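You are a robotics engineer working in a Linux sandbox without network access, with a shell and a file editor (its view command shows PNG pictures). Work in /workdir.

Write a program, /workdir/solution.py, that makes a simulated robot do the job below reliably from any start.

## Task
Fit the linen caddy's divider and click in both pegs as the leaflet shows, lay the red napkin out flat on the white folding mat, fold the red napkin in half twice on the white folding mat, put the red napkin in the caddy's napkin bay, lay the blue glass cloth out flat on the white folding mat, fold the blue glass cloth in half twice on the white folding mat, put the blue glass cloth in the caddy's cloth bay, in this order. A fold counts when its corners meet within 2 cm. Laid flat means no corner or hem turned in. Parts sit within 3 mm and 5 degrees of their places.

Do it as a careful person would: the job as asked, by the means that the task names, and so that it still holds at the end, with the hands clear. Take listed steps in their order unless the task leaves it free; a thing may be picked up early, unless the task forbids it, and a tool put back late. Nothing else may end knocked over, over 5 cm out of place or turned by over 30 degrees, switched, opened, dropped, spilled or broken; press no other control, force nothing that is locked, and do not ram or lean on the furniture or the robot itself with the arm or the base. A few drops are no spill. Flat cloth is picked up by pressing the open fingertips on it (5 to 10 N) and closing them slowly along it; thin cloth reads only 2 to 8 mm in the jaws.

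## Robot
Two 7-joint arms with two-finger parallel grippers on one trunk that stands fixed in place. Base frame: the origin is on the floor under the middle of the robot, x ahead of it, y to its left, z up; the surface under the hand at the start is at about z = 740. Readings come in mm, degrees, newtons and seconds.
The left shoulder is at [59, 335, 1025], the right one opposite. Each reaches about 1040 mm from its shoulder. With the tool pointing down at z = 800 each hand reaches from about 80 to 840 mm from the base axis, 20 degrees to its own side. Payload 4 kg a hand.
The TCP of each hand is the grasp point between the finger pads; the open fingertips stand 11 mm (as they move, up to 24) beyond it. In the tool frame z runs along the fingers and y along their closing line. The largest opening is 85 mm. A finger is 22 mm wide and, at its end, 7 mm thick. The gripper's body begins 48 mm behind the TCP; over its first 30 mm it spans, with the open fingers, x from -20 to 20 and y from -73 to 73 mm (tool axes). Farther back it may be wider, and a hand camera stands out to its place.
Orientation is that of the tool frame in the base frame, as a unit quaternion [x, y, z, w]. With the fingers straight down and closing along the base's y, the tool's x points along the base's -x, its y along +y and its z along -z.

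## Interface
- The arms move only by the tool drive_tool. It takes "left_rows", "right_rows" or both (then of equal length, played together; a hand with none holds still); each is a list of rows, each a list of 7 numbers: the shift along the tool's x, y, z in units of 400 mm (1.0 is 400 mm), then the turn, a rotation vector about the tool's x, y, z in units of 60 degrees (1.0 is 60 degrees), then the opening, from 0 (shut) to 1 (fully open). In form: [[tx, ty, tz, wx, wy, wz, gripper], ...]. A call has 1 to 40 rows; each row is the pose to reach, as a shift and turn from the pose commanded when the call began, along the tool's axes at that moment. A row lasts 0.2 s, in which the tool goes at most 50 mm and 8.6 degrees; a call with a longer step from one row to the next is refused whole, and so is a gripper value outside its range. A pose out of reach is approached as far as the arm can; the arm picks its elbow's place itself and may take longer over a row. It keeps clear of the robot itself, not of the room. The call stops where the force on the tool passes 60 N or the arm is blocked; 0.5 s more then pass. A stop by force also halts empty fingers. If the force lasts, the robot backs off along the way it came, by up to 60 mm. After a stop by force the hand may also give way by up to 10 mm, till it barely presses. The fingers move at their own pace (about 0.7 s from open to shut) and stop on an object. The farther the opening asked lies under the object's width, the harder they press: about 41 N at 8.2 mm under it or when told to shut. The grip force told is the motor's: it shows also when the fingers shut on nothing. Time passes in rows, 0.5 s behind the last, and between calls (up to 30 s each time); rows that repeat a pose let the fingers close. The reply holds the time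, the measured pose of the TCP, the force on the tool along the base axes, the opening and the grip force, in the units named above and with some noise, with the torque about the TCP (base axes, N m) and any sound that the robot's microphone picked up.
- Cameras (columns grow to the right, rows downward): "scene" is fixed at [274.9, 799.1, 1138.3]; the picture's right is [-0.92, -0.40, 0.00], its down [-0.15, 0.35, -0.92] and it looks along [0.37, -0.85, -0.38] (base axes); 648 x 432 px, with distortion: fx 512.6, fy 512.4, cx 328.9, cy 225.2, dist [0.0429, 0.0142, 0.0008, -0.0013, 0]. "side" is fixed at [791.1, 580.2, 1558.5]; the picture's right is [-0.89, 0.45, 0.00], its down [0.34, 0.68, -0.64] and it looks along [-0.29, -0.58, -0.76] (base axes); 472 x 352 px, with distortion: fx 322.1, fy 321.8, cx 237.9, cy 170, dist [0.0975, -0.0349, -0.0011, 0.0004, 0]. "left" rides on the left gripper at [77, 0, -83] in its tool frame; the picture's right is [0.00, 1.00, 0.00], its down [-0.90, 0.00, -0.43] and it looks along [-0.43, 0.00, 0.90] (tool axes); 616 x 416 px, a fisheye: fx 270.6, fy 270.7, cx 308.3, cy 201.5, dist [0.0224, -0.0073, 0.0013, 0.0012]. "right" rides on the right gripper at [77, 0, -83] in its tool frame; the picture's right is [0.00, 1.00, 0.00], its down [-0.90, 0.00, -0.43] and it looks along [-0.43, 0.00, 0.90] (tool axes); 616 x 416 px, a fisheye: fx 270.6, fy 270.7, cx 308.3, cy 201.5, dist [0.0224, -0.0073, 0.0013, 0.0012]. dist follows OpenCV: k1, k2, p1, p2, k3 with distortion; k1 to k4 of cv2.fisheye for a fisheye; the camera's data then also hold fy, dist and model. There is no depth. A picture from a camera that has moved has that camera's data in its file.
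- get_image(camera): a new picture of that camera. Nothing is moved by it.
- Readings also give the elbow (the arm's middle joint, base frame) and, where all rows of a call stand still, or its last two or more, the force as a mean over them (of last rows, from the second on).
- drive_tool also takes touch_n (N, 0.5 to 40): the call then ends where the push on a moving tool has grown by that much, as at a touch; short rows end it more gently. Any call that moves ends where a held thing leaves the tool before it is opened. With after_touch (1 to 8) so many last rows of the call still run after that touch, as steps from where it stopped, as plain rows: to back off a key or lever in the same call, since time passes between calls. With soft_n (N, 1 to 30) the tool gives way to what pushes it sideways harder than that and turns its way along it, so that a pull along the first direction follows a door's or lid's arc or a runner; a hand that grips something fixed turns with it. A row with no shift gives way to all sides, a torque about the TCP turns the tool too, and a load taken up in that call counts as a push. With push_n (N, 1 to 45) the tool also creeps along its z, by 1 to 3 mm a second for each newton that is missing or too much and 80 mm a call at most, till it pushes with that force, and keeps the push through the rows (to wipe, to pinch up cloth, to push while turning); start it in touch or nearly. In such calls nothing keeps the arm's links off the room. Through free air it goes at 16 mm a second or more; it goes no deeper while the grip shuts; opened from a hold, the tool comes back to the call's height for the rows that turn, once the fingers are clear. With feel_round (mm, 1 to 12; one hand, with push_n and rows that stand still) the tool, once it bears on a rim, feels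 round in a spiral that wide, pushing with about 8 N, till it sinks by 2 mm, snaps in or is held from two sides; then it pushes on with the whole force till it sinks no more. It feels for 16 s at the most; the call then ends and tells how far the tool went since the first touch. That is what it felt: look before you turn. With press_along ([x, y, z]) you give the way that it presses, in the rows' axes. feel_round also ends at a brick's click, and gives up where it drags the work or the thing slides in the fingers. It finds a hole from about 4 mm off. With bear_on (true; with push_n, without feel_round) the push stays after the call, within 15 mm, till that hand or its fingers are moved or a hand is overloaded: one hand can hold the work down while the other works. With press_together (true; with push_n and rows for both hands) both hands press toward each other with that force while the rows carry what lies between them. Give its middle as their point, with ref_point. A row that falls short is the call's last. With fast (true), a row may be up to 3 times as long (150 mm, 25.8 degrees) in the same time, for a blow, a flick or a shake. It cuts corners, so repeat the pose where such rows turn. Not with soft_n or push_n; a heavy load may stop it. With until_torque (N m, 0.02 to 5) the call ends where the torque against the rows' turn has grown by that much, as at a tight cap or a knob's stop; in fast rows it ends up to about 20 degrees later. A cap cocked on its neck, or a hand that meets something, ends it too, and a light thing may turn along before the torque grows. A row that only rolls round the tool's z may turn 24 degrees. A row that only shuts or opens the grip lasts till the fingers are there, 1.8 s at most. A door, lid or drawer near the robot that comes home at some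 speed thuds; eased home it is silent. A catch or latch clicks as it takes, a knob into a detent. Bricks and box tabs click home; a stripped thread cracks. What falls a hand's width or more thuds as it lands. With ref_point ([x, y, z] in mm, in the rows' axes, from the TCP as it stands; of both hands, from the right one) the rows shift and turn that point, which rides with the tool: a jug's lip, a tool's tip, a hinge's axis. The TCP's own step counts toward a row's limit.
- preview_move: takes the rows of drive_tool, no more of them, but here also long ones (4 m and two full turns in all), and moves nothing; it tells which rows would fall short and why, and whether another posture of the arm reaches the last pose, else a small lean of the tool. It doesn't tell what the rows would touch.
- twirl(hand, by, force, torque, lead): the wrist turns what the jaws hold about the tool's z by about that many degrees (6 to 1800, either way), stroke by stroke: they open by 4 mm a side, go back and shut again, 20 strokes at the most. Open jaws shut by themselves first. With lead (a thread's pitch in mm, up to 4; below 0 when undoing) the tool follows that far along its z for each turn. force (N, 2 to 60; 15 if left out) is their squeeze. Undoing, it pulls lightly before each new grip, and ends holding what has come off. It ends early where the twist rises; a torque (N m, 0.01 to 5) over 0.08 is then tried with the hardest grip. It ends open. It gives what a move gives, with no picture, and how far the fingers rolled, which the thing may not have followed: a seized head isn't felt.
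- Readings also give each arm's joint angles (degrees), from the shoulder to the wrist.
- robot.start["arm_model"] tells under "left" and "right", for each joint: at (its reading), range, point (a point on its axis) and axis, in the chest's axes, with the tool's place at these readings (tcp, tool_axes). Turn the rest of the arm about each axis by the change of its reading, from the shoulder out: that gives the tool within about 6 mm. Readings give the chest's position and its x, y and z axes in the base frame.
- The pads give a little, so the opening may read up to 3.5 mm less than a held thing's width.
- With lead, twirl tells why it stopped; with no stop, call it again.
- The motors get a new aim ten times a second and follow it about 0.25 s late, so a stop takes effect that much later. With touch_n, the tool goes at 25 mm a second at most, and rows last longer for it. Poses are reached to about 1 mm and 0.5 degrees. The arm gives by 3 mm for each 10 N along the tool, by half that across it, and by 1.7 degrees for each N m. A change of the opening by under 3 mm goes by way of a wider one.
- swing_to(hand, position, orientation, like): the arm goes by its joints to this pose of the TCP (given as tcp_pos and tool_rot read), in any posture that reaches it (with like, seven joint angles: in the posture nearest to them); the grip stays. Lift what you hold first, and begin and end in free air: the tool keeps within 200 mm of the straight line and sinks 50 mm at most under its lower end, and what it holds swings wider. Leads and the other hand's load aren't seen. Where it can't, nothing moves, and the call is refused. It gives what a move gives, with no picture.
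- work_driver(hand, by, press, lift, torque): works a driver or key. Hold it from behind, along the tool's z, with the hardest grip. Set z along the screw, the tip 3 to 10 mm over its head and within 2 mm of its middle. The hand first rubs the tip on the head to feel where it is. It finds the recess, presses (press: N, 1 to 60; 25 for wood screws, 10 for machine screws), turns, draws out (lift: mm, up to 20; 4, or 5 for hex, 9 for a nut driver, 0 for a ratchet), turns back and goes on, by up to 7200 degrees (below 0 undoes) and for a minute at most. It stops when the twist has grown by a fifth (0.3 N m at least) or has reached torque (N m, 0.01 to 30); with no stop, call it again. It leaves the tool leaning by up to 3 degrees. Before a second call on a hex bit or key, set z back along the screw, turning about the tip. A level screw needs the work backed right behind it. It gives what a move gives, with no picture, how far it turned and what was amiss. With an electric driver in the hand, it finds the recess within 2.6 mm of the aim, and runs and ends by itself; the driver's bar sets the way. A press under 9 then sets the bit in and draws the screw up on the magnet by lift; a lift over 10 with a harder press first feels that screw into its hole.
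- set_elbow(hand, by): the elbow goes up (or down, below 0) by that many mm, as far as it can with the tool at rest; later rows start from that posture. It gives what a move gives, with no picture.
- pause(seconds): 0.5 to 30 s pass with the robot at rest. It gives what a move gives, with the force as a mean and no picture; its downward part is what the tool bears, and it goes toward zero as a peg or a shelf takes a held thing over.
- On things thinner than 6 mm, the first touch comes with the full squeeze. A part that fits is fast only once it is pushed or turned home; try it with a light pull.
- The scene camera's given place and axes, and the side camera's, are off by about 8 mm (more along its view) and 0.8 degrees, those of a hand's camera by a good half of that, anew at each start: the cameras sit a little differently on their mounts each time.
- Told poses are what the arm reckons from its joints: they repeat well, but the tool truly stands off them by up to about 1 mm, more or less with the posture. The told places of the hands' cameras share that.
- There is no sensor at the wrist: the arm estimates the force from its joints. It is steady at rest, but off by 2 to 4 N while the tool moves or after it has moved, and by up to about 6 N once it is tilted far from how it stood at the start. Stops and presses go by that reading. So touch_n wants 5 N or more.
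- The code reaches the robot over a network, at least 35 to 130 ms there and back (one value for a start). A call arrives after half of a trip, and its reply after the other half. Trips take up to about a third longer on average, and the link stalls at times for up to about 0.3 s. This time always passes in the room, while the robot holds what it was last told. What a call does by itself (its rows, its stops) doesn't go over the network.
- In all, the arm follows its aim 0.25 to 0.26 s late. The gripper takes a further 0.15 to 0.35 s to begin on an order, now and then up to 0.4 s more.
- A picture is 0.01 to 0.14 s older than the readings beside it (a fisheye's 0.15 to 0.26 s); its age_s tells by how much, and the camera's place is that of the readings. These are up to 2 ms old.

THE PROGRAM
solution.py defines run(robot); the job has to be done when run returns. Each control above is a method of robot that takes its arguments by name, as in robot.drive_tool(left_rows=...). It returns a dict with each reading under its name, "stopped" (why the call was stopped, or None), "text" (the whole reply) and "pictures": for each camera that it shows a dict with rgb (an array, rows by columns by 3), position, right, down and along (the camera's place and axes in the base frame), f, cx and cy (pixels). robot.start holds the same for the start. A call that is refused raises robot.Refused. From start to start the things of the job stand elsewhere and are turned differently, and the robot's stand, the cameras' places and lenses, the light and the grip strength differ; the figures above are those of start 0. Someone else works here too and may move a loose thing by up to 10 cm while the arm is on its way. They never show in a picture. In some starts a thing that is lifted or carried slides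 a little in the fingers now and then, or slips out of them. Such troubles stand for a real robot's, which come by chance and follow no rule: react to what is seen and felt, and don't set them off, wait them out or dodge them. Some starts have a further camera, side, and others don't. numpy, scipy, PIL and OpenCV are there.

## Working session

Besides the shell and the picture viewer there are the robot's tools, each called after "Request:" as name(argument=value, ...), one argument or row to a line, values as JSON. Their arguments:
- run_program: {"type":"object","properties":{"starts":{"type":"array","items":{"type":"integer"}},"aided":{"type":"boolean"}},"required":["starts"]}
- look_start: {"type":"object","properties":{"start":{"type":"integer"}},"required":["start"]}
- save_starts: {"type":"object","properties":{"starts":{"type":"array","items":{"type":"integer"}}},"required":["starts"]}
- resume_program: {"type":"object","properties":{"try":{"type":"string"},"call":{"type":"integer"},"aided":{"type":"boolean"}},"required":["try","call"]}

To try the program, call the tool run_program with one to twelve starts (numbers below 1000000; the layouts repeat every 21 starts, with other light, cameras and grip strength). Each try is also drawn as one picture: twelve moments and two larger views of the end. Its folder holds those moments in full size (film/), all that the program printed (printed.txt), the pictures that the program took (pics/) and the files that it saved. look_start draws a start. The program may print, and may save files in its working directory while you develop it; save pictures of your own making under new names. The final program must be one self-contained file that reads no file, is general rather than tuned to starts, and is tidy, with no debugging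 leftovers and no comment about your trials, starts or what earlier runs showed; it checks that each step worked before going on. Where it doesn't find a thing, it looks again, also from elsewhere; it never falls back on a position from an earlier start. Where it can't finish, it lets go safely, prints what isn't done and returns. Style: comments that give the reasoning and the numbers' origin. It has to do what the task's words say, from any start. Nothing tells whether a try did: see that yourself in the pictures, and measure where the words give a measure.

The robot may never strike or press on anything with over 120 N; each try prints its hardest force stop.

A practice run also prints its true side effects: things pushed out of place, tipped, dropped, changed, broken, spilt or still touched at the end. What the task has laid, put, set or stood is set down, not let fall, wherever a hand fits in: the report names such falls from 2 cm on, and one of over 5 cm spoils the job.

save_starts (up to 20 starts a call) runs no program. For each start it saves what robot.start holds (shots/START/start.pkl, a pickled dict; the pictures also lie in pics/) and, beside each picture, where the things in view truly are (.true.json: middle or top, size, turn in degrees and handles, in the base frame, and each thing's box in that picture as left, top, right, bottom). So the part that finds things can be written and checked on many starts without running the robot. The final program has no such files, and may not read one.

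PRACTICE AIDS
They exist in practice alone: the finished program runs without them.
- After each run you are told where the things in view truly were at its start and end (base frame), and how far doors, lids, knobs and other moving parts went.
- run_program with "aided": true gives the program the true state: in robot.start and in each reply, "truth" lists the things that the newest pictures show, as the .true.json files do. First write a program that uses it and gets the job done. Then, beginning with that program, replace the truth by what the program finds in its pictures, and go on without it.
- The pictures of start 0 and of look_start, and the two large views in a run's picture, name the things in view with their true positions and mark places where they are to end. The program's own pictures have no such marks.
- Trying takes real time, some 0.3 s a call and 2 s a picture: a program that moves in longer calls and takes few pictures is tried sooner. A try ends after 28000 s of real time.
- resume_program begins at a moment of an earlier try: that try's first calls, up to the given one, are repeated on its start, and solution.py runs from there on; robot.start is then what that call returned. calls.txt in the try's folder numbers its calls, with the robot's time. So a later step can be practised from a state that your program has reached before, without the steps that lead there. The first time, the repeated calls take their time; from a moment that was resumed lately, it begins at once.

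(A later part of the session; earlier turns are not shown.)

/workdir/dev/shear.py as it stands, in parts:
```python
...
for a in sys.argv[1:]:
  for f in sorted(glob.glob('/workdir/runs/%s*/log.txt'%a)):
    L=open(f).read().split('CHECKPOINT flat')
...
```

```bash
cd /workdir; cat dev/f1.py; echo -------; cat dev/e44.py; echo ------; cat dev/e41.py; echo -----; cat dev/devhead.py
```

```text
def tuck(point, way, width=54):
    return Grip(at(point, MAT_TOP) - width / 2 * way, way, width, 0, width / 2, 0, 0.05)
def hang_path(start, end, way, hang, extra=40):
    top = end - (hang + extra) * way
    return [(at(p, MAT_TOP + z), s) for p, z, s in ((start, 60, 0), (start + 0.3 * (top - start), hang + 5, 0), (top, hang + 15, 0), (top + 25 * way, hang - 3, .15),
            (top + 70 * way, hang - 30, .33), (end - 45 * way, 45, .66), (end, 7, 1))]
def hang_course(bench, grip, end, way, hang, extra=40, pitch=30, roll=0):
    return [pinch_station(bench, grip)] + [Station([p], way, s * pitch, 0.5 if s == 1 else 0.2, 0, roll) for p, s in hang_path(anchor(grip), end, way, hang, extra)]
def let_go(bench, hands):
    bot = bench.bot
    bot.drive({h: [(bot.place(h) - back * bot.axes(h)[:, 2], bot.axes(h), 20) for back in (0, 0.3, 0, 0.3, 4, 12, 24, 40)] for h in hands})
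def fold_once(bench, colour, outline):
    bot = bench.bot; cs(bench, 'flat')
    corners = outline.corners()[0]; x, y = bench.mat_axes.T[:2]
    back, front = (end_of(corners, s * y, x) for s in (-1, 1))
    mids = [(a + b) / 2 for a, b in zip(back, front)]; line = unit(mids[0] - mids[1]); across = np.cross(UP, line)
    half = (length(front[0] - back[0]) + length(front[1] - back[1])) / 4 + 4; L = length(mids[0] - mids[1]) + 8; c = np.mean(mids, 0); q = L / 2 - 30; hang = half - 22
    options = []
    for sign, far in itertools.product(P['signs1'], HANDS):
        ends = {h: 1 if h == far else -1 for h in HANDS}
        grips = {h: tuck(c + ends[h] * q * line, sign * across) for h in HANDS}
        cost, poses = plan(bench, {h: hang_course(bench, g, bench.mat + (half / 2 - 22) * sign * y + ends[h] * q * x, sign * y, hang) for h, g in grips.items()})
        print('cost', sign, far, cost); options.append((cost, grips, poses, sign * y))
    _, grips, poses, way = first_in_reach(bench, options); layers(bench, grips, way); mark(bench, 'fold', list(grips.values()), [0])
    pinch(bench, grips, poses)
    bot.go({h: poses[h][1:4] for h in HANDS}, step=30, rest=3)
    bot.go({h: poses[h][4:] for h in HANDS}, step=22, rest=1); let_go(bench, HANDS); cs(bench, 'once')
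    outline = see_cloth(bench, colour, bench.mat); checkpoint(bench, 'once')
    return outline, way
def fold_twice(bench, colour, outline, closed, sign=1):
    bot = bench.bot; x, y = bench.mat_axes.T[:2]; way = sign * x
    corners = outline.corners()[0]
    near, far = (end_of(corners, s * closed, way) for s in (-1, 1))
    L = length(near[0] - near[1]); along = unit(near[0] - near[1] + far[0] - far[1]); across = unit(closed - (closed @ along) * along)
    mid = np.mean(near, 0); crease = outline.rim[np.argmin(np.abs((outline.rim - np.mean(far, 0)) @ along) + 0.2 * length(outline.rim - np.mean(far, 0)))]
    width = (crease - mid) @ across; print('strip', L, width)
    B = hem_grip(bench, outline, near[0], near[1], L / 2, P['W2'], P['drop2']); A = tuck(crease - 14 * across, along)
    a, b = HANDS if closed @ y > 0 else HANDS[::-1]; left_of = np.cross(UP, way) @ closed
    C = tuck(B.edge + P['inside'] * B.inward, along, P['W3'])
    hang = L / 2 + 4 - 22; span = (anchor(A) - anchor(C)) @ across + P['taut']
    pathA = hang_path(anchor(A), bench.mat + (width / 2 - 14) * closed + (L / 4 - 22) * way, way, hang, P['extra'])
    courseA = [pinch_station(bench, A)] + [Station([p], way, 30 * s, 0.5 if s == 1 else 0.2, 0, 10 * left_of) for p, s in pathA]
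    courseC = [Station([at(anchor(C), MAT_TOP + P['grip_z'])], along, 0, 4, P['W3'], -10 * left_of)] + [Station([p - span * closed], way, 30 * s, 0.5 if s == 1 else 0.2, 0, -10 * left_of) for p, s in pathA]
    def flat(tips, out):
        axes = turn(np.cross(UP, across), -out) @ tool(bearing(along))
        return tips - TIP * axes[:, 2], axes, None
    cB, pB = plan(bench, {b: [pinch_station(bench, B)]}, {b: (-left_of,)}); cA, poses = plan(bench, {a: courseA, b: courseC}, {a: (left_of,), b: (-left_of,)}, {a: 0, b: 0})
    print('costs', cA, cB, [round(bot.gap(*pair)) for pair in zip(poses['left'], poses['right'])])
    hover(bench, {b: B}, pB); mark(bench, 'fold2', [A, B, C], [0]); layers(bench, {b: B}, way)
    pinch(bench, {b: B}, pB); cs(bench, 'B')
    bot.go({b: [flat(at(anchor(B) - 3 * B.inward, MAT_TOP + 18), P['out'])]}, step=15)
    p, r, _ = poses[a][0]
    bot.travel({a: (p + 40 * UP, r, 54)})
    pinch(bench, {a: A}, poses); cs(bench, 'A')
    axes = poses[a][1][1]
    bot.go({a: [(at(anchor(A), MAT_TOP + P['arch'] - 17) - TIP * axes[:, 2], axes, None)], b: [flat(at(anchor(B) - 6 * B.inward, MAT_TOP + P['arch']), P['out'] + 10)]}, step=10, rest=1); cs(bench, 'ridge'); SNAP and snap(bench, 'ridge')
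    bot.drive({b: [(bot.place(b) - back * bot.axes(b)[:, 2], bot.axes(b), 12) for back in (0, 0.3, 0, 0.3, 4, 14, 28, 44, 65)]}); cs(bench, 'B free'); SNAP and snap(bench, 'free')
    p, r, _ = poses[b][0]
    bot.go({b: [(bot.place(b) + 50 * UP, None, None), (p + 70 * UP - 15 * across, r, P['W3'])]}, rest=1); SNAP and snap(bench, 'over', ('scene', b))
    bot.go({b: [(p + 40 * UP, r, P['W3']), (p, r, P['W3'])]}, step=20, rest=1)
    bot.drive({b: [(p + 0.3 * (k % 2) * UP, r, P['W3'] * (1 - s)) for k, s in enumerate(np.r_[np.linspace(0, 1, 8), 1, 1, 1])]}); cs(bench, 'C %.1f' % bot.opening(b)); SNAP and snap(bench, 'C')
    bot.go({h: poses[h][1:4] for h in HANDS}, step=30, rest=3); cs(bench, 'hang'); SNAP and snap(bench, 'hang'); print([bot.opening(h) for h in HANDS], [bot.force(h) for h in HANDS])
    bot.go({h: poses[h][4:] for h in HANDS}, step=22, rest=1); cs(bench, 'down'); SNAP and snap(bench, 'down')
    let_go(bench, HANDS); cs(bench, 'free')
    outline = see_cloth(bench, colour, bench.mat); cs(bench, 'twice'); checkpoint(bench, 'twice'); SNAP and snap(bench, 'twice')
    return outline, way
SNAP = True
P.update(signs1=(1, -1), off=11, taut=0, out=30)
P.update(W2=64, drop2=3.6, lost=48, out=20)
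P.update(W2=54, off=12, out=60, roll=60, roll_end=10, extra=45)
P.update(W3=70, inside=22, grip_z=16, arch=42)
-------
def tuck(point, way, width=54):
    return Grip(at(point, MAT_TOP) - width / 2 * way, way, width, 0, width / 2, 0, 0.01)
def cs(bench, tag):
    T = own(bench) - at(bench.mat, 742); print(' ', tag, 't%.0f' % bench.bot.state['time_s'], T.round().astype(int).tolist(), 'top', int(cloth_truth(bench)['top_z'] - 742), 'd', spreads(T))
def snap(bench, tag, cams=('scene', 'side')):
    for c in cams:
        try: cv2.imwrite('snap_%s_%s.png' % (tag, c), bench.bot.picture(c)['rgb'][..., ::-1])
        except Exception as e: pass
def hang_course(bench, grip, end, way, hang, extra=40, pitch=30):
    start = anchor(grip); top = end - (hang + extra) * way
    st = lambda p, z, pi=0, firm=0.2: Station([at(p, MAT_TOP + z)], way, pi, firm)
    return [pinch_station(bench, grip), st(start, 60), st(start + 0.3 * (top - start), hang + 5), st(top, hang + 15), st(top + 25 * way, hang - 3, 5),
            st(top + 70 * way, hang - 30, 10), st(end - 45 * way, 45, 20), st(end, 7, pitch, 0.5)]
def let_go(bench, hands, way):
    bot = bench.bot
    bot.drive({h: [(bot.place(h) - back * bot.axes(h)[:, 2], bot.axes(h), 20) for back in (0, 0.3, 0, 0.3, 4, 12, 24, 40)] for h in hands})

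def held(tips, camera, pitch_way, pitch):
    axes = turn(np.cross(UP, pitch_way), pitch) @ tool(bearing(camera))
    return tips - TIP * axes[:, 2], axes, None

def run(robot):
    bench = restored(robot, '050_start1504'); bench.colour = 'blue'; bot = bench.bot
    outline = see_cloth(bench, 'blue', bench.mat); cs(bench, 'flat')
    corners = outline.corners()[0]; x, y = bench.mat_axes.T[:2]
    back, front = (end_of(corners, s * x, y) for s in (-1, 1))
    mids = [(a + b) / 2 for a, b in zip(back, front)]; line = unit(mids[0] - mids[1]); way = np.cross(line, UP)
    half = (length(front[0] - back[0]) + length(front[1] - back[1])) / 4 + 4; L = length(mids[0] - mids[1]) + 8; c = np.mean(mids, 0); q = L / 2 - 30; hang = half - 22
    grips = {h: tuck(c + SIDE[h] * q * line, way) for h in HANDS}
    cost, poses = plan(bench, {h: hang_course(bench, g, bench.mat + 53 * x + SIDE[h] * q * y, x, hang, pitch=15) for h, g in grips.items()}, facing_away(grips)); print('cost', cost)
    hover(bench, grips, poses); mark(bench, 'fold', list(grips.values()), [0]); layers(bench, grips, x)
    pinch(bench, grips, poses); cs(bench, 'pinched')
    bot.go({h: poses[h][1:4] for h in HANDS}, step=30, rest=3); cs(bench, 'hanging')
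    bot.go({h: poses[h][4:] for h in HANDS}, step=22, rest=3); cs(bench, 'down')
    top = lambda z, a=0, b=0: bench.on_mat(a, b, MAT_TOP + z)
    X0, Y0, end = 45, -140, 50
    bot.go({h: [held(top(z, a, b + SIDE[h] * q), SIDE[h] * y, x, 0) for z, a, b in ((70, 35, 0), (hang + 15, 0, -20), (hang + 25, X0, -40))] for h in HANDS}, step=30, rest=2); cs(bench, 'hanging'); snap(bench, 'hang')
    def U(phi, g, centre, pitch):
        cph, sph = np.cos(np.radians(phi)), np.sin(np.radians(phi))
        return {h: held(centre + SIDE[h] * (q * cph * (1 - 0.08 * sph) + g / 2 * sph) * y, SIDE[h] * y * cph + x * sph, -x * cph + SIDE[h] * y * sph, pitch * np.clip((phi - 30) / 45, 0, 1)) for h in HANDS}
    g, pitch = 18, 30
    path = [U(phi, g, top(hang + 25, X0, -40 + (Y0 + 40) * phi / 90), pitch) for phi in range(10, 91, 10)]
    print(bot.reaches({h: [p[h] for p in path] for h in HANDS}))
    bot.go({h: [p[h] for p in path[:5]] for h in HANDS}, step=20, rest=2); cs(bench, 'half U'); snap(bench, 'halfU')
    bot.go({h: [p[h] for p in path[5:]] for h in HANDS}, step=20, rest=4); cs(bench, 'U'); snap(bench, 'U'); joints(bench)
    for h in HANDS: cv2.imwrite('snap_U_%s.png' % h, bot.picture(h)['rgb'][..., ::-1])
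    path = [U(90, g, top(z, X0, b), pitch) for z, b in ((hang - 3, Y0 + 30), (hang - 25, Y0 + 85), (50, end - 45), (10, end))]
    bot.go({h: [p[h] for p in path] for h in HANDS}, step=20, rest=2); cs(bench, 'down'); snap(bench, 'down2')
    front = bot.tips('left'); let_go(bench, ['left'], y); bot.go({'left': [(bot.place('left') + 100 * y + 100 * UP, None, None)]}); cs(bench, 'one free'); snap(bench, 'onefree')
    bot.go({'right': [held(front + 6 * UP - g / 2 * y, x, y, 0), held(front + 2 * UP, x, y, 25)]}, step=15, rest=1); cs(bench, 'over'); snap(bench, 'over')
    let_go(bench, ['right'], y); cs(bench, 'free')
    outline = see_cloth(bench, 'blue', bench.mat); cs(bench, 'twice'); checkpoint(bench, 'twice'); snap(bench, 'twice')
    # stow
    corners = outline.corners()[0]; grip = hem_grip(bench, outline, *end_of(corners, y, x), 42, 50, 3.6)
    caddy = bench.caddy; w = caddy.y; aside = (anchor(grip) - outline.middle) @ x
    end = caddy.bay('blue') + aside * caddy.x + (half / 2 - 22 + 8) * w
    st = lambda p, z, pi=0, firm=0.2: Station([at(p, MAT_TOP + z)], -w, -pi, firm)
    course = [pinch_station(bench, grip), st(anchor(grip) - 15 * y, 70), st(anchor(grip) - 30 * y, hang + 60), st(end - (hang + 60) * w, hang + 60), st(end - (hang + 30) * w, hang + 10),
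              st(end - (hang - 30) * w, hang - 10), st(end - 45 * w, 65, 10), st(end, 14, 20, 0.5)]
    cost, poses = plan(bench, {'left': course}); print('cost', cost); grips = {'left': grip}
    hover(bench, grips, poses); mark(bench, 'stow', [grip], [0])
    pinch(bench, grips, poses); cs(bench, 'pinched')
    bot.go({'left': poses['left'][1:4]}, step=25, rest=2); cs(bench, 'hanging'); snap(bench, 'hang3')
    bot.go({'left': poses['left'][4:]}, step=20, rest=2); cs(bench, 'down'); snap(bench, 'down3')
    let_go(bench, ['left'], y); cs(bench, 'free')
    outline = see_cloth(bench, 'blue', caddy.bay('blue')); cs(bench, 'stowed'); snap(bench, 'stowed')
------
ROUNDS = 14
def setup(robot):
    bench=Bench(robot); bench.survey()
    allt={x['name']:x for x in list(robot.start['truth'])+list(bench.bot.state['truth'])}
    t=allt.get('parts holder') or allt['caddy divider']; c=np.array(t['centre']); a=heading(t['yaw'])
    if t['name']!='parts holder': c=c-[17,0,0]
    bench.holder=[(c-75*a,c+75*a,35,HOLDER_TOP),(c+[17,0,0]-94*a,c+[17,0,0]+94*a,12,804)]
    MASKS.extend(np.array(x['centre']) for n,x in allt.items() if 'peg' in n)
    return bench
def run(robot):
    bench=setup(robot)
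    n=START(); k=n//21
    al=(18,28)[k//2%2]
    P.update(first=(al,40,2.2),second=[(al,41,3.6),(22,42,3.6)],fsmooth=bool(k//4%3==1))
    P.update((dict(stow='hem',stowW=42),dict(stow='hem',stowW=62,stowalong=28),dict(stow='diag',stowW=56))[k%3])
    colour='blue' if k%2 else 'red'
    if colour=='blue': P['drag_x']=90
    print(colour,{k:P[k] for k in ('first','fsmooth','stow','stowW')})
    try: do_cloth(bench,colour)
    except Setback as e: print('SETBACK',e)
    checkpoint(bench,'end')
-----

# ---- dev helpers
import time, os, sys, json, pickle
np.set_printoptions(precision=1, suppress=True, linewidth=200)
def show(b,h,tag=''):
    s=b.state; print(tag,h,'t',s['time_s'],'p',s[h+'_tcp_pos'],'F',s[h+'_contact_force'],'o',s[h+'_opening'],'gf',s[h+'_grasp_force'],'q',np.round(s[h+'_joint angles']).astype(int).tolist(), ('STOP '+s['stopped'][:90]) if s['stopped'] else '')
def truth(b,name):
    for t in b.state.get('truth',[]):
        if t['name']==name: return t
def T(b,N,tag=''):
    t=truth(b,N); print(tag,'t=%.1f'%b.state['time_s'],t and (np.array(t['own_corners']).astype(int).tolist(),t['lies_open'],t['top_z']))
def loadpic(f):
    c={k:(np.array(v) if isinstance(v,list) else v) for k,v in json.load(open(f.replace('.png','.json'))).items()}
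    c['rgb']=cv2.imread(f)[...,::-1].copy(); return c
def ortho(c,x0,x1,y0,y1,z,res=1.0):
    xs=np.arange(x1,x0,-res); ys=np.arange(y1,y0,-res); X,Y=np.meshgrid(xs,ys,indexing='ij')
    uv=project(c,np.stack([X,Y,np.full_like(X,z)],-1)).astype(np.float32)
    return cv2.remap(c['rgb'],uv[...,0],uv[...,1],cv2.INTER_CUBIC)
_logf=None
def log(*a):
    global _logf
    if _logf is None: _logf=open('log.txt','w')
    _logf.write(' '.join(str(x) for x in a)+'\n'); _logf.flush()
_print=print
print=log
def tool_of(c):
    F=camera_axes(c); M=np.array([[0,1,0],[-.9,0,-.43],[-.43,0,.9]]).T; M/=np.linalg.norm(M,axis=0); R=F@np.linalg.inv(M); return c['position']-R@[77,0,-83],R
def loadhand(f,err=None,g=85):
    c=loadpic(f); p,R=tool_of(c)
    if err is not None: c=remounted(c,err)
    c['free']=free_pixels(c,p,R,g); return c
_mounts={}
def tool_at(c,s,h):
    if (s,h) not in _mounts:
        st=pickle.load(open('/workdir/shots/%d/start.pkl'%s,'rb')); c0=st['pictures'][h]; R=Rotation.from_quat(st[h+'_tool_rot']).as_matrix()
        _mounts[s,h]=(R.T@(np.array(c0['position'])-st[h+'_tcp_pos']),R.T@camera_axes(c0),st[h+'_opening'])
    t,M,g=_mounts[s,h]; R=Rotation.from_matrix(camera_axes(c)@np.linalg.inv(M)).as_matrix(); return c['position']-R@t,R,g
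def probe(bench,what,tag=''):
    b=bench.bot
    if 'truth' not in b.state: return
    n={'red':'red marker peg','blue':'blue marker peg','divider':'caddy divider'}[what]
    b.picture('scene'); t=truth(b,n); c=truth(b,'linen caddy')
    print('   TRUTH',tag,what,t and (t['centre'],t['yaw'],t['tilt']),'caddy',c and (c['centre'][:2],c['yaw']))
def log(*a,end='\n'):
    global _logf
    if _logf is None: _logf=open('log.txt','w')
    _logf.write(' '.join(str(x) for x in a)+end); _logf.flush()
print=log
_NAMES={'red':'red napkin','blue':'blue glass cloth'}
_n=[0]; _last={}
def cloth_truth(bench):
    t=truth(bench.bot,_NAMES[bench.colour]) if 'truth' in bench.bot.state else None
    return t
def spreads(c):
    d=lambda i,j:int(np.linalg.norm(c[i]-c[j]))
    return [d(0,1),d(1,2),d(2,3),d(3,0),d(0,2),d(1,3)]
def cloth_probe(bench,tag):
    t=cloth_truth(bench)
    if t:
        c=np.array(t['own_corners']); print('  TRUTH',tag,'t=%.0f'%bench.bot.state['time_s'],(c-at(bench.mat,742)).astype(int).tolist(),'open',t['lies_open'],'top',int(t['top_z'])-742,'d',spreads(c))
def sketch(bench,colour,cam,outline,target):
    _n[0]+=1; bench.colour=colour
    v=TopView(cam,target,260,744,1.0); im=np.ascontiguousarray(v.rgb[::-1,::-1,::-1])
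    px=lambda p:(int(round(519-(p[1]-v.origin[1]))),int(round(519-(p[0]-v.origin[0]))))
    t=cloth_truth(bench)
    if outline is not None:
        for p in outline.rim[::3]: cv2.circle(im,px(p),0,(0,255,0),-1)
    if t:
        for k,p in enumerate(t['own_corners']): cv2.circle(im,px(p),4,(0,255,255),1); cv2.putText(im,'%d:%d'%(k,p[2]-742),(px(p)[0]+5,px(p)[1]),0,0.5,(0,0,0),1)
    cv2.putText(im,'%d t%.0f %s'%(_n[0],bench.bot.state['time_s'],t and t['lies_open']),(5,25),0,0.8,(255,0,255),2)
    _last.update(im=im,px=px,name='look%02d.jpg'%_n[0]); cv2.imwrite(_last['name'],im)
    pickle.dump(dict(colour=colour,rim=outline and outline.rim,truth=t,mat=bench.mat,cam={k:x for k,x in cam.items() if k not in ('red','blue','white','grey','light')},tint=bench.eyes.tint[cam['hand']],target=target),open('look%02d.pkl'%_n[0],'wb'))
    print('LOOK',_n[0],colour,outline and 'area %.2f box %s whole %s'%(outline.area/CLOTH_SIDES[colour].prod(),length(outline.box-np.roll(outline.box,1,0))[:2],outline.whole)); cloth_probe(bench,'')
def mark(bench,tag,grips,odds):
    t=cloth_truth(bench); near=[]
    for g in grips:
        cv2.arrowedLine(_last['im'],_last['px'](g.edge-g.outside*g.inward),_last['px'](g.edge+(g.width-g.outside)*g.inward),(255,0,255),2)
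        if t: d=length((np.array(t['own_corners'])-g.edge)[:,:2]); o=np.array(t['own_corners'])[d.argmin()]-g.edge; near.append(('c%d'%d.argmin(),int(o@g.inward),int(o@np.cross(UP,g.inward)),'z%d'%(o[2]+g.edge[2]-742)))
    cv2.putText(_last['im'],tag,(5,510),0,0.7,(255,0,255),2); cv2.imwrite(_last['name'],_last['im'])
    print(' MOVE',tag,np.round(odds,2).tolist(),near)
def checkpoint(bench,tag):
    api=bench.bot.api; ov=bench.overview; al=bench.eyes.album; st=bench.bot.state
    bench.bot.api=None; bench.overview=[]; bench.eyes.album={h:[None]*8 for h in HANDS}; bench.bot.state={k:v for k,v in st.items() if k!='pictures'}
    d={k:v for k,v in bench.__dict__.items() if k not in ('bot','eyes','caddy')}
    pickle.dump(dict(empty=bench.bot.empty,bench=d,caddy=bench.caddy.__dict__,error=bench.eyes.error,tint=bench.eyes.tint,arm_model=st['arm_model']),open('bench.pkl','wb'))
    bench.bot.api=api; bench.overview=ov; bench.eyes.album=al; bench.bot.state=st
    print('CHECKPOINT',tag,'t',st['time_s'],'real %.0f'%(time.time()-_t0),'cpu %.0f'%time.process_time())
_t0=time.time()
def restored(robot,folder):
    d=pickle.load(open('/workdir/runs/%s/bench.pkl'%folder,'rb')); robot.start.setdefault('arm_model',d['arm_model']); robot.start.setdefault('pictures',{})
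    bench=Bench(robot); bench.__dict__.update(d['bench']); bench.caddy=Caddy.__new__(Caddy); bench.caddy.__dict__.update(d['caddy'])
    bench.bot.empty=d.get('empty',bench.bot.empty); bench.eyes.error,bench.eyes.tint=d['error'],d['tint']; bench.eyes.album={h:[None]*8 for h in HANDS}
    return bench
def own(bench): return np.array(cloth_truth(bench)['own_corners'])
def joints(bench,tag=''): print('   q',tag,{h[0]:np.round(bench.bot.state[h+'_joint angles']).astype(int).tolist() for h in HANDS})
def in_jaws(bench,hands):
    t=cloth_truth(bench); out=''
    if t:
        for h in hands:
            d=(np.array(t['own_corners'])-bench.bot.tips(h))@bench.bot.axes(h); o=np.argsort(length(d))
            for k in [o[0]]+[j for j in o[1:] if length(d[j])<45]: out+=' %s:c%d%s'%(h[0],k,(d[k]*[1,1,-1]).round().astype(int).tolist())
    return out
def START():
    import re
    m=re.search(r'start(\d+)',os.getcwd()); return int(m.group(1)) if m else -1
P=dict(short=2,drag_x=-30,until=260,tipW=32,wider=9,press=12,stow='spine',spineW=46,iron=1.5,ironF=8,beyond=True,first=(50,38,2.2),second=[(50,42,4)],level1=8,level2=12,fsmooth=True)
def defects(bench,corners,gaps):
    t=cloth_truth(bench)
    if t is None or corners is None: return
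    out=''
    for k,c in enumerate(np.array(t['own_corners'])):
        j=length((corners-c)[:,:2]).argmin(); u=unit(corners.mean(0)-corners[j]); d=c-corners[j]; m=corners[j]-bench.mat
        out+=' c%d%s%s(in %.0f side %.0f z %.0f gap %.0f)'%(k,'NF'[int(m[0]>0)],'RL'[int(m[1]>0)],d@u,d@np.cross(UP,u),c[2]-742,gaps[j])
    print('  DEFECTS',out,'d',spreads(np.array(t['own_corners']))[:4],'open',t['lies_open'])
def jaw_pictures(bench,hands,tag):
    if 'truth' not in bench.bot.state: return
    for h in hands:
        cam=bench.eyes.look(h); _n.append(0); b=bench.bot
        d=(own(bench)-b.tips(h))@b.axes(h)*[1,1,-1]
        pickle.dump(dict(cam={k:x for k,x in cam.items() if k not in ('red','blue','white','grey','light')},tint=bench.eyes.tint[h],colour=bench.colour,d=d,o=b.opening(h),tag=tag),open('jaw%02d.pkl'%len(_n),'wb'))
def close_up(bench,point,tag):
    if 'truth' not in bench.bot.state: return
    h='left' if point[1]>bench.mat[1] else 'right'
    try:
        bench.alone(h); cam=bench.eyes.view(h,point,190)
    except Setback: return
    pickle.dump(dict(cam={k:x for k,x in cam.items() if k not in ('red','blue','white','grey','light')},tint=bench.eyes.tint[h],colour=bench.colour,corners=own(bench),point=point),open('close_%s.pkl'%tag,'wb'))
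ROUNDS=14
MASKS=[]
def report(bench,tag,outline):
    t=cloth_truth(bench); c,g=outline.corners(); out='%s t=%.0f sides %s'%(tag,bench.bot.state['time_s'],length(c-np.roll(c,1,0)).round().astype(int).tolist())
    if t:
        T=np.array(t['own_corners']); D=length((T[:,None]-T)[...,:2]); Z=(T[:,2]-742).astype(int).tolist()
        if tag=='ONCE':
            pr=min(([(0,1),(3,2)],[(0,3),(1,2)]),key=lambda pr:sum(D[p] for p in pr)); out+=' ERR %s'%[(p,(T[p[1]]-T[p[0]]).round().astype(int).tolist()) for p in pr]
        else: out+=' SPREAD xy %.0f 3d %.0f %s'%(D.max(),length(T[:,None]-T).max(),(T-T.mean(0))[:,:2].round().astype(int).tolist())
        out+=' z %s top %d'%(Z,t['top_z']-742)
    if tag=='STOWED': L=bench.caddy.local(outline.rim)-bench.caddy.local(bench.caddy.bay(bench.colour)); out+=' in bay %s %s'%(L.min(0)[:2].round(),L.max(0)[:2].round())
    print(out); checkpoint(bench,tag)
P.update(short=2,first=(20,40,2.2),second=[(20,41,3.6),(22,42,3.6)],level1=5,level2=9,stow='hem',stowW=42,stowalong=22,stowdrop=4.5)
_L={}
def layers(bench,grips,way):
    """note which corners a fold moves"""
    t=cloth_truth(bench)
    if not t: return
    c=own(bench); order=np.argsort(c@way)
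    if t['lies_open']>0.7:
        _L.clear(); _L['first']=way; _L['pairs']={}
        for h,g in grips.items():
            top=min(order[:2],key=lambda k:length(c[k]-g.edge)); side=np.cross(UP,way); side=side*np.sign(side@(c[top]-c.mean(0)))
            _L['pairs'][h]=(top,max(order[2:],key=lambda k:c[k]@side),side)
    elif 'pairs' in _L:
        _L['second']=way; a,b=sorted(_L['pairs'].values(),key=lambda p:-p[2]@way); _L['stack']=[a[1],a[0],b[0],b[1]]
def report(bench,tag,outline):
    t=cloth_truth(bench); c,g=outline.corners(); out='%s t=%.0f sides %s'%(tag,bench.bot.state['time_s'],length(c-np.roll(c,1,0)).round().astype(int).tolist())
    if t and 'pairs' in _L:
        T=np.array(t['own_corners']); D=length((T[:,None]-T)[...,:2]); Z=(T[:,2]-742).astype(int)
        if tag=='ONCE':
            for h,(a,b,side) in sorted(_L['pairs'].items()): d=T[a]-T[b]; out+=' %s(ahead %.0f in %.0f z %d/%d)'%(h[0],d@_L['first'],-d@side,Z[a],Z[b])
        elif 'stack' in _L:
            S=_L['stack']; out+=' SPREAD xy %.0f 3d %.0f'%(D.max(),length(T[:,None]-T).max())
            ax=np.array([_L['second'],_L['first']]) if tag=='TWICE' else np.eye(3)[:2]
            out+=' L2-4 %s z %s'%(((T[S[1:]]-T[S[0]])@ax.T).round().astype(int).tolist(),Z[S].tolist())
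        out+=' top %d'%(t['top_z']-742)
    if tag=='STOWED': L=bench.caddy.local(outline.rim)-bench.caddy.local(bench.caddy.bay(bench.colour)); out+=' in bay %s %s'%(L.min(0)[:2].round(),L.max(0)[:2].round())
    print(out); checkpoint(bench,tag)
def cs(bench, tag):
    if not cloth_truth(bench): return
    T = own(bench) - at(bench.mat, 742); print(' ', tag, 't%.0f' % bench.bot.state['time_s'], T.round().astype(int).tolist(), 'top', int(cloth_truth(bench)['top_z'] - 742), 'd', spreads(T), 'open', cloth_truth(bench)['lies_open'])
def snap(bench, tag, cams=('scene', 'side')):
    for c in cams:
        try: cv2.imwrite('snap%02d_%s_%s.png' % (len(_n), tag, c), bench.bot.picture(c)['rgb'][..., ::-1])
        except Exception as e: pass
    _n.append(0)
```

```bash
cd /workdir; for d in runs/04[0-9]* runs/050*; do grep -H -E "^(ONCE|TWICE|STOWED)" $d/log.txt 2>/dev/null | sed 's#runs/##; s#/log.txt##' | cut -c1-170; done | grep -v STOWED | tail -80
```

```text
041_start496:ONCE t=232 sides [305, 269, 302, 266] ERR [((0, 1), [-260, 17, 17]), ((3, 2), [-270, 14, 0])] z [1, 18, 1, 1] top 18
042_start496:ONCE t=232 sides [211, 301, 230, 312] ERR [((0, 1), [-223, -90, 17]), ((3, 2), [-23, 15, -12])] z [2, 19, 1, 13] top 27
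044_start496:ONCE t=242 sides [318, 147, 314, 113] ERR [((0, 1), [33, -7, 1]), ((3, 2), [0, 7, -14])] z [7, 8, 1, 15] top 20
044_start496:TWICE t=275 sides [139, 133, 134, 179] SPREAD xy 17 3d 23 [[-5, 6], [9, -4], [1, -1], [-5, -1]] z [22, 9, 1, 15] top 46
045_start552:ONCE t=277 sides [147, 292, 160, 297] ERR [((0, 3), [-4, -12, 1]), ((1, 2), [-48, -2, 1])] z [1, 0, 1, 2] top 15
045_start552:TWICE t=315 sides [161, 135, 168, 152] SPREAD xy 52 3d 53 [[-2, 5], [30, -1], [-22, 5], [-6, -10]] z [1, 14, 23, 1] top 25
045_start675:ONCE t=317 sides [145, 281, 140, 295] ERR [((0, 3), [9, 2, 0]), ((1, 2), [9, -7, -6])] z [1, 7, 1, 1] top 17
045_start675:TWICE t=353 sides [154, 142, 131, 172] SPREAD xy 69 3d 73 [[-24, 18], [-2, 13], [2, 0], [25, -31]] z [5, 1, 1, 27] top 27
048_start1000:ONCE t=380 sides [308, 128, 306, 137] ERR [((0, 1), [13, 0, -19]), ((3, 2), [-3, -11, -6])] z [20, 1, 4, 10] top 20
048_start1000:TWICE t=422 sides [165, 146, 143, 158] SPREAD xy 38 3d 38 [[-16, -11], [22, -4], [2, 5], [-8, 9]] z [3, 1, 18, 12] top 33
048_start827:ONCE t=214 sides [125, 301, 130, 303] ERR [((0, 1), [13, -12, 2]), ((3, 2), [0, -1, 3])] z [1, 3, 4, 1] top 20
048_start879:ONCE t=184 sides [305, 133, 318, 139] ERR [((0, 1), [4, 9, 8]), ((3, 2), [-11, 4, 6])] z [1, 9, 8, 2] top 19
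048_start879:TWICE t=228 sides [153, 150, 156, 140] SPREAD xy 187 3d 187 [[96, -90], [-16, 36], [-48, 30], [-32, 26]] z [18, 13, 1, 1] top 38
048_start902:ONCE t=218 sides [298, 133, 301, 144] ERR [((0, 3), [6, 13, 7]), ((1, 2), [13, -2, 17])] z [1, 0, 17, 8] top 42
048_start902:TWICE t=258 sides [136, 152, 142, 168] SPREAD xy 94 3d 94 [[23, -58], [-14, 17], [-16, 7], [7, 35]] z [7, 0, 16, 2] top 28
048_start951:ONCE t=301 sides [318, 122, 312, 150] ERR [((0, 1), [-4, 12, 3]), ((3, 2), [-15, 10, 8])] z [1, 4, 12, 4] top 32
049_start1010:ONCE t=307 sides [133, 290, 137, 296] ERR [((0, 3), [13, 15, 8]), ((1, 2), [-11, -20, 9])] z [2, 1, 10, 10] top 18
049_start1010:ONCE t=327 sides [145, 318, 138, 281] ERR [((0, 3), [24, -13, 5]), ((1, 2), [-27, -37, 0])] z [1, 1, 1, 6] top 25
049_start1010:TWICE t=350 sides [168, 166, 139, 136] SPREAD xy 54 3d 54 [[-20, -14], [14, 15], [2, 27], [4, -27]] z [1, 10, 11, 7] top 40
049_start1010:TWICE t=368 sides [168, 168, 145, 140] SPREAD xy 60 3d 60 [[-19, -12], [16, 16], [3, 28], [1, -32]] z [1, 10, 8, 7] top 39
049_start1032:ONCE t=223 sides [138, 312, 138, 308] ERR [((0, 1), [43, 15, 15]), ((3, 2), [-4, -9, -5])] z [1, 16, 4, 9] top 21
049_start1032:ONCE t=242 sides [138, 311, 137, 308] ERR [((0, 1), [22, 1, 18]), ((3, 2), [-5, -7, -4])] z [1, 19, 4, 8] top 20
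049_start1032:TWICE t=265 sides [142, 165, 143, 136] SPREAD xy 29 3d 36 [[-9, -8], [3, -6], [-4, -2], [9, 16]] z [1, 9, 22, 22] top 33
049_start1032:TWICE t=283 sides [142, 167, 144, 140] SPREAD xy 17 3d 18 [[-6, -4], [5, -2], [-5, -1], [6, 8]] z [1, 6, 13, 8] top 34
049_start1084:ONCE t=218 sides [137, 303, 142, 310] ERR [((0, 1), [12, -11, 4]), ((3, 2), [-7, 10, -2])] z [1, 5, 1, 3] top 15
049_start1084:ONCE t=236 sides [135, 304, 138, 311] ERR [((0, 1), [9, -12, 3]), ((3, 2), [-4, 1, -2])] z [1, 4, 1, 3] top 16
049_start1084:TWICE t=266 sides [143, 143, 163, 150] SPREAD xy 24 3d 31 [[3, 2], [14, 5], [-9, -1], [-8, -5]] z [15, 21, 1, 3] top 37
049_start1084:TWICE t=285 sides [160, 152, 150, 127] SPREAD xy 53 3d 54 [[16, 15], [-32, -7], [7, -2], [8, -6]] z [9, 0, 1, 3] top 46
049_start1112:ONCE t=205 sides [138, 292, 143, 291] ERR [((0, 1), [5, 12, 1]), ((3, 2), [3, -6, 13])] z [1, 2, 14, 1] top 20
049_start1112:ONCE t=224 sides [144, 291, 139, 292] ERR [((0, 1), [-3, 7, 0]), ((3, 2), [-4, 1, 4])] z [1, 1, 5, 1] top 21
049_start1112:TWICE t=247 sides [222, 179, 239, 144] SPREAD xy 197 3d 197 [[-40, -125], [38, -9], [-2, 68], [2, 65]] z [0, 23, 5, 1] top 28
049_start1112:TWICE t=267 sides [226, 180, 242, 144] SPREAD xy 197 3d 197 [[-40, -123], [39, -12], [-1, 70], [2, 66]] z [0, 9, 3, 1] top 28
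049_start1131:ONCE t=219 sides [277, 150, 279, 153] ERR [((0, 3), [10, -19, 0]), ((1, 2), [-19, 4, -10])] z [1, 13, 3, 1] top 16
049_start1131:ONCE t=236 sides [279, 144, 282, 154] ERR [((0, 3), [13, -8, 0]), ((1, 2), [-11, -5, -10])] z [1, 13, 3, 1] top 16
049_start1131:TWICE t=266 sides [157, 145, 160, 149] SPREAD xy 25 3d 26 [[-7, -3], [7, 11], [-3, 6], [2, -14]] z [9, 11, 3, 15] top 23
049_start1131:TWICE t=279 sides [158, 147, 161, 149] SPREAD xy 24 3d 24 [[-8, -4], [8, 11], [-2, 5], [2, -12]] z [8, 11, 3, 10] top 23
049_start1137:ONCE t=240 sides [142, 287, 146, 295] ERR [((0, 3), [-11, -11, -14]), ((1, 2), [-33, 12, 0])] z [19, 5, 5, 5] top 23
049_start1137:ONCE t=261 sides [142, 288, 142, 299] ERR [((0, 3), [0, 1, -1]), ((1, 2), [-8, 3, 3])] z [5, 3, 6, 4] top 16
049_start1137:TWICE t=293 sides [148, 142, 157, 150] SPREAD xy 23 3d 29 [[4, 7], [3, 4], [-6, 5], [0, -16]] z [11, 2, 4, 23] top 37
049_start1137:TWICE t=306 sides [150, 142, 160, 152] SPREAD xy 19 3d 20 [[5, 6], [5, 1], [-3, 2], [-6, -10]] z [8, 2, 2, 4] top 38
049_start1163:ONCE t=348 sides [139, 304, 137, 310] ERR [((0, 1), [14, 14, -8]), ((3, 2), [-11, -3, 1])] z [10, 2, 10, 9] top 20
049_start1163:ONCE t=380 sides [139, 307, 137, 310] ERR [((0, 1), [-1, 14, -4]), ((3, 2), [-8, -4, 3])] z [8, 4, 10, 7] top 18
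049_start1163:TWICE t=408 sides [284, 168, 235, 139] SPREAD xy 230 3d 230 [[-162, -43], [46, 26], [54, 6], [62, 10]] z [-1, 18, 10, 7] top 29
049_start1163:TWICE t=425 sides [272, 178, 308, 134] SPREAD xy 228 3d 228 [[-158, -41], [64, 15], [46, 10], [48, 16]] z [-1, 13, 7, 1] top 34
049_start1189:ONCE t=215 sides [140, 290, 133, 289] ERR [((0, 1), [-2, 15, 2]), ((3, 2), [5, 1, 1])] z [1, 3, 2, 1] top 19
049_start1189:ONCE t=231 sides [290, 134, 291, 146] ERR [((0, 1), [-1, 10, 1]), ((3, 2), [-2, -1, 0])] z [1, 2, 1, 1] top 17
049_start1189:TWICE t=261 sides [147, 151, 148, 153] SPREAD xy 33 3d 37 [[-4, -19], [6, -9], [-3, 13], [1, 14]] z [17, 26, 1, 1] top 35
049_start1189:TWICE t=276 sides [176, 220, 151, 189] SPREAD xy 59 3d 62 [[-19, -1], [-14, 32], [13, -15], [19, -17]] z [12, 20, 1, 0] top 35
049_start1217:ONCE t=257 sides [299, 126, 310, 108] ERR [((0, 1), [1, 11, -14]), ((3, 2), [-21, 13, 3])] z [20, 6, 5, 2] top 27
049_start1217:ONCE t=287 sides [301, 124, 307, 136] ERR [((0, 1), [6, -20, -1]), ((3, 2), [-21, 14, -1])] z [4, 3, 2, 3] top 21
049_start1217:TWICE t=312 sides [147, 144, 154, 142] SPREAD xy 25 3d 27 [[6, 10], [10, -11], [-6, 8], [-11, -7]] z [3, 2, 12, 15] top 36
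049_start1217:TWICE t=326 sides [154, 141, 155, 143] SPREAD xy 28 3d 29 [[6, 6], [10, -14], [-6, 10], [-10, -3]] z [3, 2, 9, 9] top 32
049_start1224:ONCE t=253 sides [291, 202, 272, 141] ERR [((0, 3), [-3, 97, 4]), ((1, 2), [35, -7, 3])] z [20, 1, 4, 24] top 30
049_start1224:ONCE t=280 sides [290, 206, 271, 152] ERR [((0, 3), [0, 97, 2]), ((1, 2), [26, -11, 1])] z [24, 2, 3, 26] top 35
049_start1224:TWICE t=310 sides [164, 217, 152, 230] SPREAD xy 207 3d 207 [[-32, -146], [4, 58], [28, 48], [-1, 42]] z [1, 1, 3, 4] top 41
049_start1224:TWICE t=313 sides [150, 214, 151, 211] SPREAD xy 207 3d 207 [[-32, -146], [4, 58], [28, 48], [-1, 42]] z [1, 1, 3, 4] top 41
049_start1252:ONCE t=372 sides [139, 289, 124, 306] ERR [((0, 1), [-13, 15, 17]), ((3, 2), [-4, 14, 8])] z [0, 17, 10, 2] top 19
049_start1252:ONCE t=399 sides [140, 288, 125, 306] ERR [((0, 1), [-7, 6, 7]), ((3, 2), [-6, 16, 1])] z [0, 7, 2, 1] top 18
049_start1252:TWICE t=430 sides [143, 165, 146, 138] SPREAD xy 29 3d 34 [[3, -11], [-3, -6], [5, 18], [-5, -1]] z [0, 6, 18, 14] top 43
049_start1252:TWICE t=445 sides [146, 141, 178, 147] SPREAD xy 28 3d 32 [[-6, 2], [4, -12], [10, 15], [-7, -4]] z [-1, -1, 16, 13] top 23
050_start1262:ONCE t=217 sides [288, 131, 294, 142] l(ahead -9 in -13 z 12/3) r(ahead 3 in 12 z 4/7) top 18
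050_start1262:TWICE t=257 sides [148, 144, 149, 138] SPREAD xy 155 3d 155 L2-4 [[-13, 6], [31, 0], [-88, -100]] z [5, 2, 12, 13] top 24
050_start1284:ONCE t=331 sides [159, 283, 169, 282] l(ahead -1 in 17 z 16/4) r(ahead 35 in 14 z 6/10) top 16
050_start1284:TWICE t=381 sides [160, 140, 156, 143] SPREAD xy 167 3d 169 L2-4 [[5, 13], [-5, 22], [-109, -109]] z [1, 12, 7, 32] top 32
050_start1336:ONCE t=329 sides [284, 148, 269, 161] l(ahead 31 in 14 z 8/1) r(ahead 6 in -8 z 5/1) top 17
050_start1336:TWICE t=376 sides [140, 157, 149, 163] SPREAD xy 36 3d 37 L2-4 [[-13, 34], [5, 14], [-6, 15]] z [1, 8, 14, 7] top 22
050_start1364:ONCE t=237 sides [140, 291, 127, 292] l(ahead -3 in 10 z 3/4) r(ahead -7 in -8 z 15/12) top 17
050_start1364:ONCE t=255 sides [140, 292, 127, 290] l(ahead 0 in 3 z 4/2) r(ahead -7 in -8 z 15/12) top 16
050_start1364:TWICE t=295 sides [153, 148, 142, 123] SPREAD xy 37 3d 42 L2-4 [[8, -12], [-27, -23], [-22, -9]] z [11, 15, 33, 24] top 33
050_start1364:TWICE t=311 sides [153, 144, 143, 147] SPREAD xy 30 3d 32 L2-4 [[9, -15], [22, -20], [10, -3]] z [10, 11, 21, 22] top 30
050_start1389:ONCE t=251 sides [286, 136, 298, 144] l(ahead -4 in -3 z 9/1) r(ahead 5 in 10 z 5/6) top 20
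050_start1389:ONCE t=282 sides [264, 212, 285, 134] l(ahead 107 in 34 z 3/1) r(ahead 233 in 123 z -2/3) top 53
050_start1441:ONCE t=220 sides [282, 140, 303, 148] l(ahead -3 in 6 z 6/1) r(ahead -12 in -7 z 17/13) top 17
050_start1441:TWICE t=267 sides [146, 152, 150, 137] SPREAD xy 152 3d 155 L2-4 [[-6, -5], [-10, -3], [-123, -89]] z [1, 5, 29, 33] top 33
050_start1469:ONCE t=318 sides [144, 276, 142, 272] l(ahead 14 in -24 z 24/1) r(ahead -7 in -2 z 16/7) top 24
050_start1469:TWICE t=372 sides [149, 145, 156, 137] SPREAD xy 46 3d 47 L2-4 [[24, 21], [45, 11], [25, 21]] z [1, 10, 8, 12] top 28
050_start1476:ONCE t=285 sides [144, 295, 139, 300] l(ahead -11 in 13 z 1/11) r(ahead -8 in 2 z 19/1) top 19
050_start1476:TWICE t=334 sides [137, 147, 155, 148] SPREAD xy 201 3d 201 L2-4 [[-14, -10], [8, 2], [-134, -140]] z [10, 1, 19, 14] top 29
050_start1504:ONCE t=212 sides [127, 301, 128, 310] l(ahead 15 in 7 z 11/1) r(ahead -11 in 9 z 20/2) top 20
050_start1504:TWICE t=260 sides [137, 149, 152, 157] SPREAD xy 29 3d 29 L2-4 [[-5, 16], [17, -3], [-4, 12]] z [1, 1, 2, 14] top 29
```

```bash
cd /workdir; ls runs/052*/ runs/053*/ | head -80; cat runs/052*/log.txt | grep -v "^   q" | cut -c1-200 | tail -32; cat runs/053*/log.txt | grep -v "^   q" | cut -c1-200 | tail -32
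```

```text
runs/052_start1504/:
calls.txt
film
film.png
log.txt
look01.jpg
look01.pkl
pics
printed.txt
snap_U_left.png
snap_U_right.png
snap_U_scene.png
snap_U_side.png
snap_down2_scene.png
snap_down2_side.png
snap_down_scene.png
snap_down_side.png
snap_halfU_scene.png
snap_halfU_side.png
snap_hang_scene.png
snap_hang_side.png
solution.py

runs/053_start1504/:
calls.txt
film
film.png
log.txt
look01.jpg
look01.pkl
pics
printed.txt
snap_U_left.png
snap_U_right.png
snap_U_scene.png
snap_U_side.png
snap_down2_scene.png
snap_down2_side.png
snap_halfU_scene.png
snap_halfU_side.png
snap_hang_scene.png
snap_hang_side.png
snap_onefree_scene.png
snap_onefree_side.png
solution.py
LOOK 1 blue area 1.02 box [280.1 318.5] whole True
  TRUTH  t=179 [[-128, -165, 2], [147, -152, 1], [145, 159, 2], [-132, 145, 1]] open 0.99 top 7 d [276, 312, 278, 311, 425, 408]
  flat t179 [[-128, -166, 2], [148, -153, 1], [146, 159, 2], [-132, 145, 1]] top 7 d [276, 312, 278, 311, 425, 408]
cost 11.498360858097906
 MOVE fold [0] [('c3', -114, 70, 'z1'), ('c0', -112, -84, 'z2')]
  pinched [('l', 'W54', 'lean-11', 2.5), ('r', 'W54', 'lean0', 2.5)]  l:c3[70, -112, 1] r:c1[71, -115, -14]
  pinched t199 [[-104, -163, 1], [126, -151, 1], [122, 151, 3], [-102, 141, 1]] top 37 d [230, 302, 224, 304, 386, 370]
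  hanging t202 [[-126, -158, 17], [-105, -142, 10], [-93, 130, 7], [-123, 129, 7]] top 156 d [27, 272, 30, 287, 290, 271]
  down t205 [[-62, -163, 2], [-68, -143, 2], [-70, 134, 1], [-72, 140, 1]] top 32 d [20, 277, 6, 303, 297, 283]
  hanging t208 [[-24, -58, 23], [13, -47, 18], [-41, 188, 18], [-51, 174, 20]] top 160 d [38, 241, 17, 233, 246, 230]
18 30 True
  half U t211 [[58, -16, 21], [64, 18, 18], [20, 185, 12], [3, 181, 9]] top 157 d [34, 172, 17, 204, 204, 174]
  U t215 [[80, 80, 18], [64, 102, 18], [63, 131, 21], [19, 131, 8]] top 155 d [27, 29, 45, 80, 53, 54]
  down t219 [[88, 30, 3], [70, 37, 2], [84, 35, 3], [-1, 60, 10]] top 34 d [19, 14, 88, 94, 6, 75]
  one free t223 [[88, 30, 3], [70, 37, 2], [84, 34, 3], [-2, 59, 10]] top 31 d [19, 14, 89, 94, 5, 75]
SHORT [('left hand out of reach, approached as far as the arm can', 'row 7 (row 7: joint 4 at its end (1 is at the shoulder); short by 7.0 mm and 8.0 degrees)')] {'l': [58, 84, 19, 2, -10, 106, -56]}
LOOK 1 blue area 1.02 box [280.1 318.5] whole True
  TRUTH  t=179 [[-128, -165, 2], [147, -152, 1], [145, 159, 2], [-132, 145, 1]] open 0.99 top 7 d [276, 312, 278, 311, 425, 408]
  flat t179 [[-128, -166, 2], [148, -153, 1], [146, 159, 2], [-132, 145, 1]] top 7 d [276, 312, 278, 311, 425, 408]
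cost 9.511482320159068
 MOVE fold [0] [('c3', -114, 22, 'z1'), ('c0', -112, -36, 'z2')]
  pinched [('l', 'W54', 'lean-8', 2.5), ('r', 'W54', 'lean0', 3.7)]  l:c3[27, -114, -10] r:c1[28, -113, -15]
  pinched t200 [[-105, -165, 1], [125, -155, 1], [124, 157, 3], [-105, 147, 1]] top 37 d [230, 312, 229, 312, 395, 379]
  hanging t203 [[-107, -160, 14], [-105, -150, 14], [-92, 155, 18], [-129, 148, 21]] top 154 d [10, 305, 37, 308, 315, 299]
  down t206 [[-64, -162, 3], [-62, -151, 2], [-59, 159, 1], [-63, 150, 1]] top 32 d [11, 310, 9, 312, 321, 301]
  hanging t209 [[30, -199, 25], [36, -190, 27], [48, 120, 31], [28, 110, 30]] top 167 d [11, 310, 22, 309, 319, 300]
True
  half U t212 [[89, -201, 30], [79, -196, 31], [100, -7, 39], [79, 25, 34]] top 168 d [11, 190, 38, 226, 194, 221]
  U t215 [[96, -144, 30], [76, -152, 30], [98, -146, 36], [94, -123, 31]] top 164 d [21, 23, 23, 21, 6, 34]
  down t219 [[103, -59, 5], [80, -56, 5], [101, -46, 2], [90, -53, 1]] top 49 d [23, 23, 13, 14, 13, 11]
  one free t224 [[103, -58, 4], [80, -55, 5], [101, -46, 2], [90, -52, 1]] top 49 d [23, 23, 12, 14, 12, 11]
SHORT [('right hand out of reach, approached as far as the arm can', 'row 7 (row 7: the arm would meet the other arm; short by 2.0 mm and 3.0 degrees)')] {'r': [59, 55, 39, 84, -20, 58, -20]}
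   elbow right 31 dt 1.7 [48, 51, 17, 84, -1, 56, -35]
SHORT [('right hand out of reach, approached as far as the arm can', 'row 1 (row 1: the arm would meet the other arm; short by 3.0 mm and 5.0 degrees)')] {'r': [48, 51, 17, 84, -1, 56, -35]}
```

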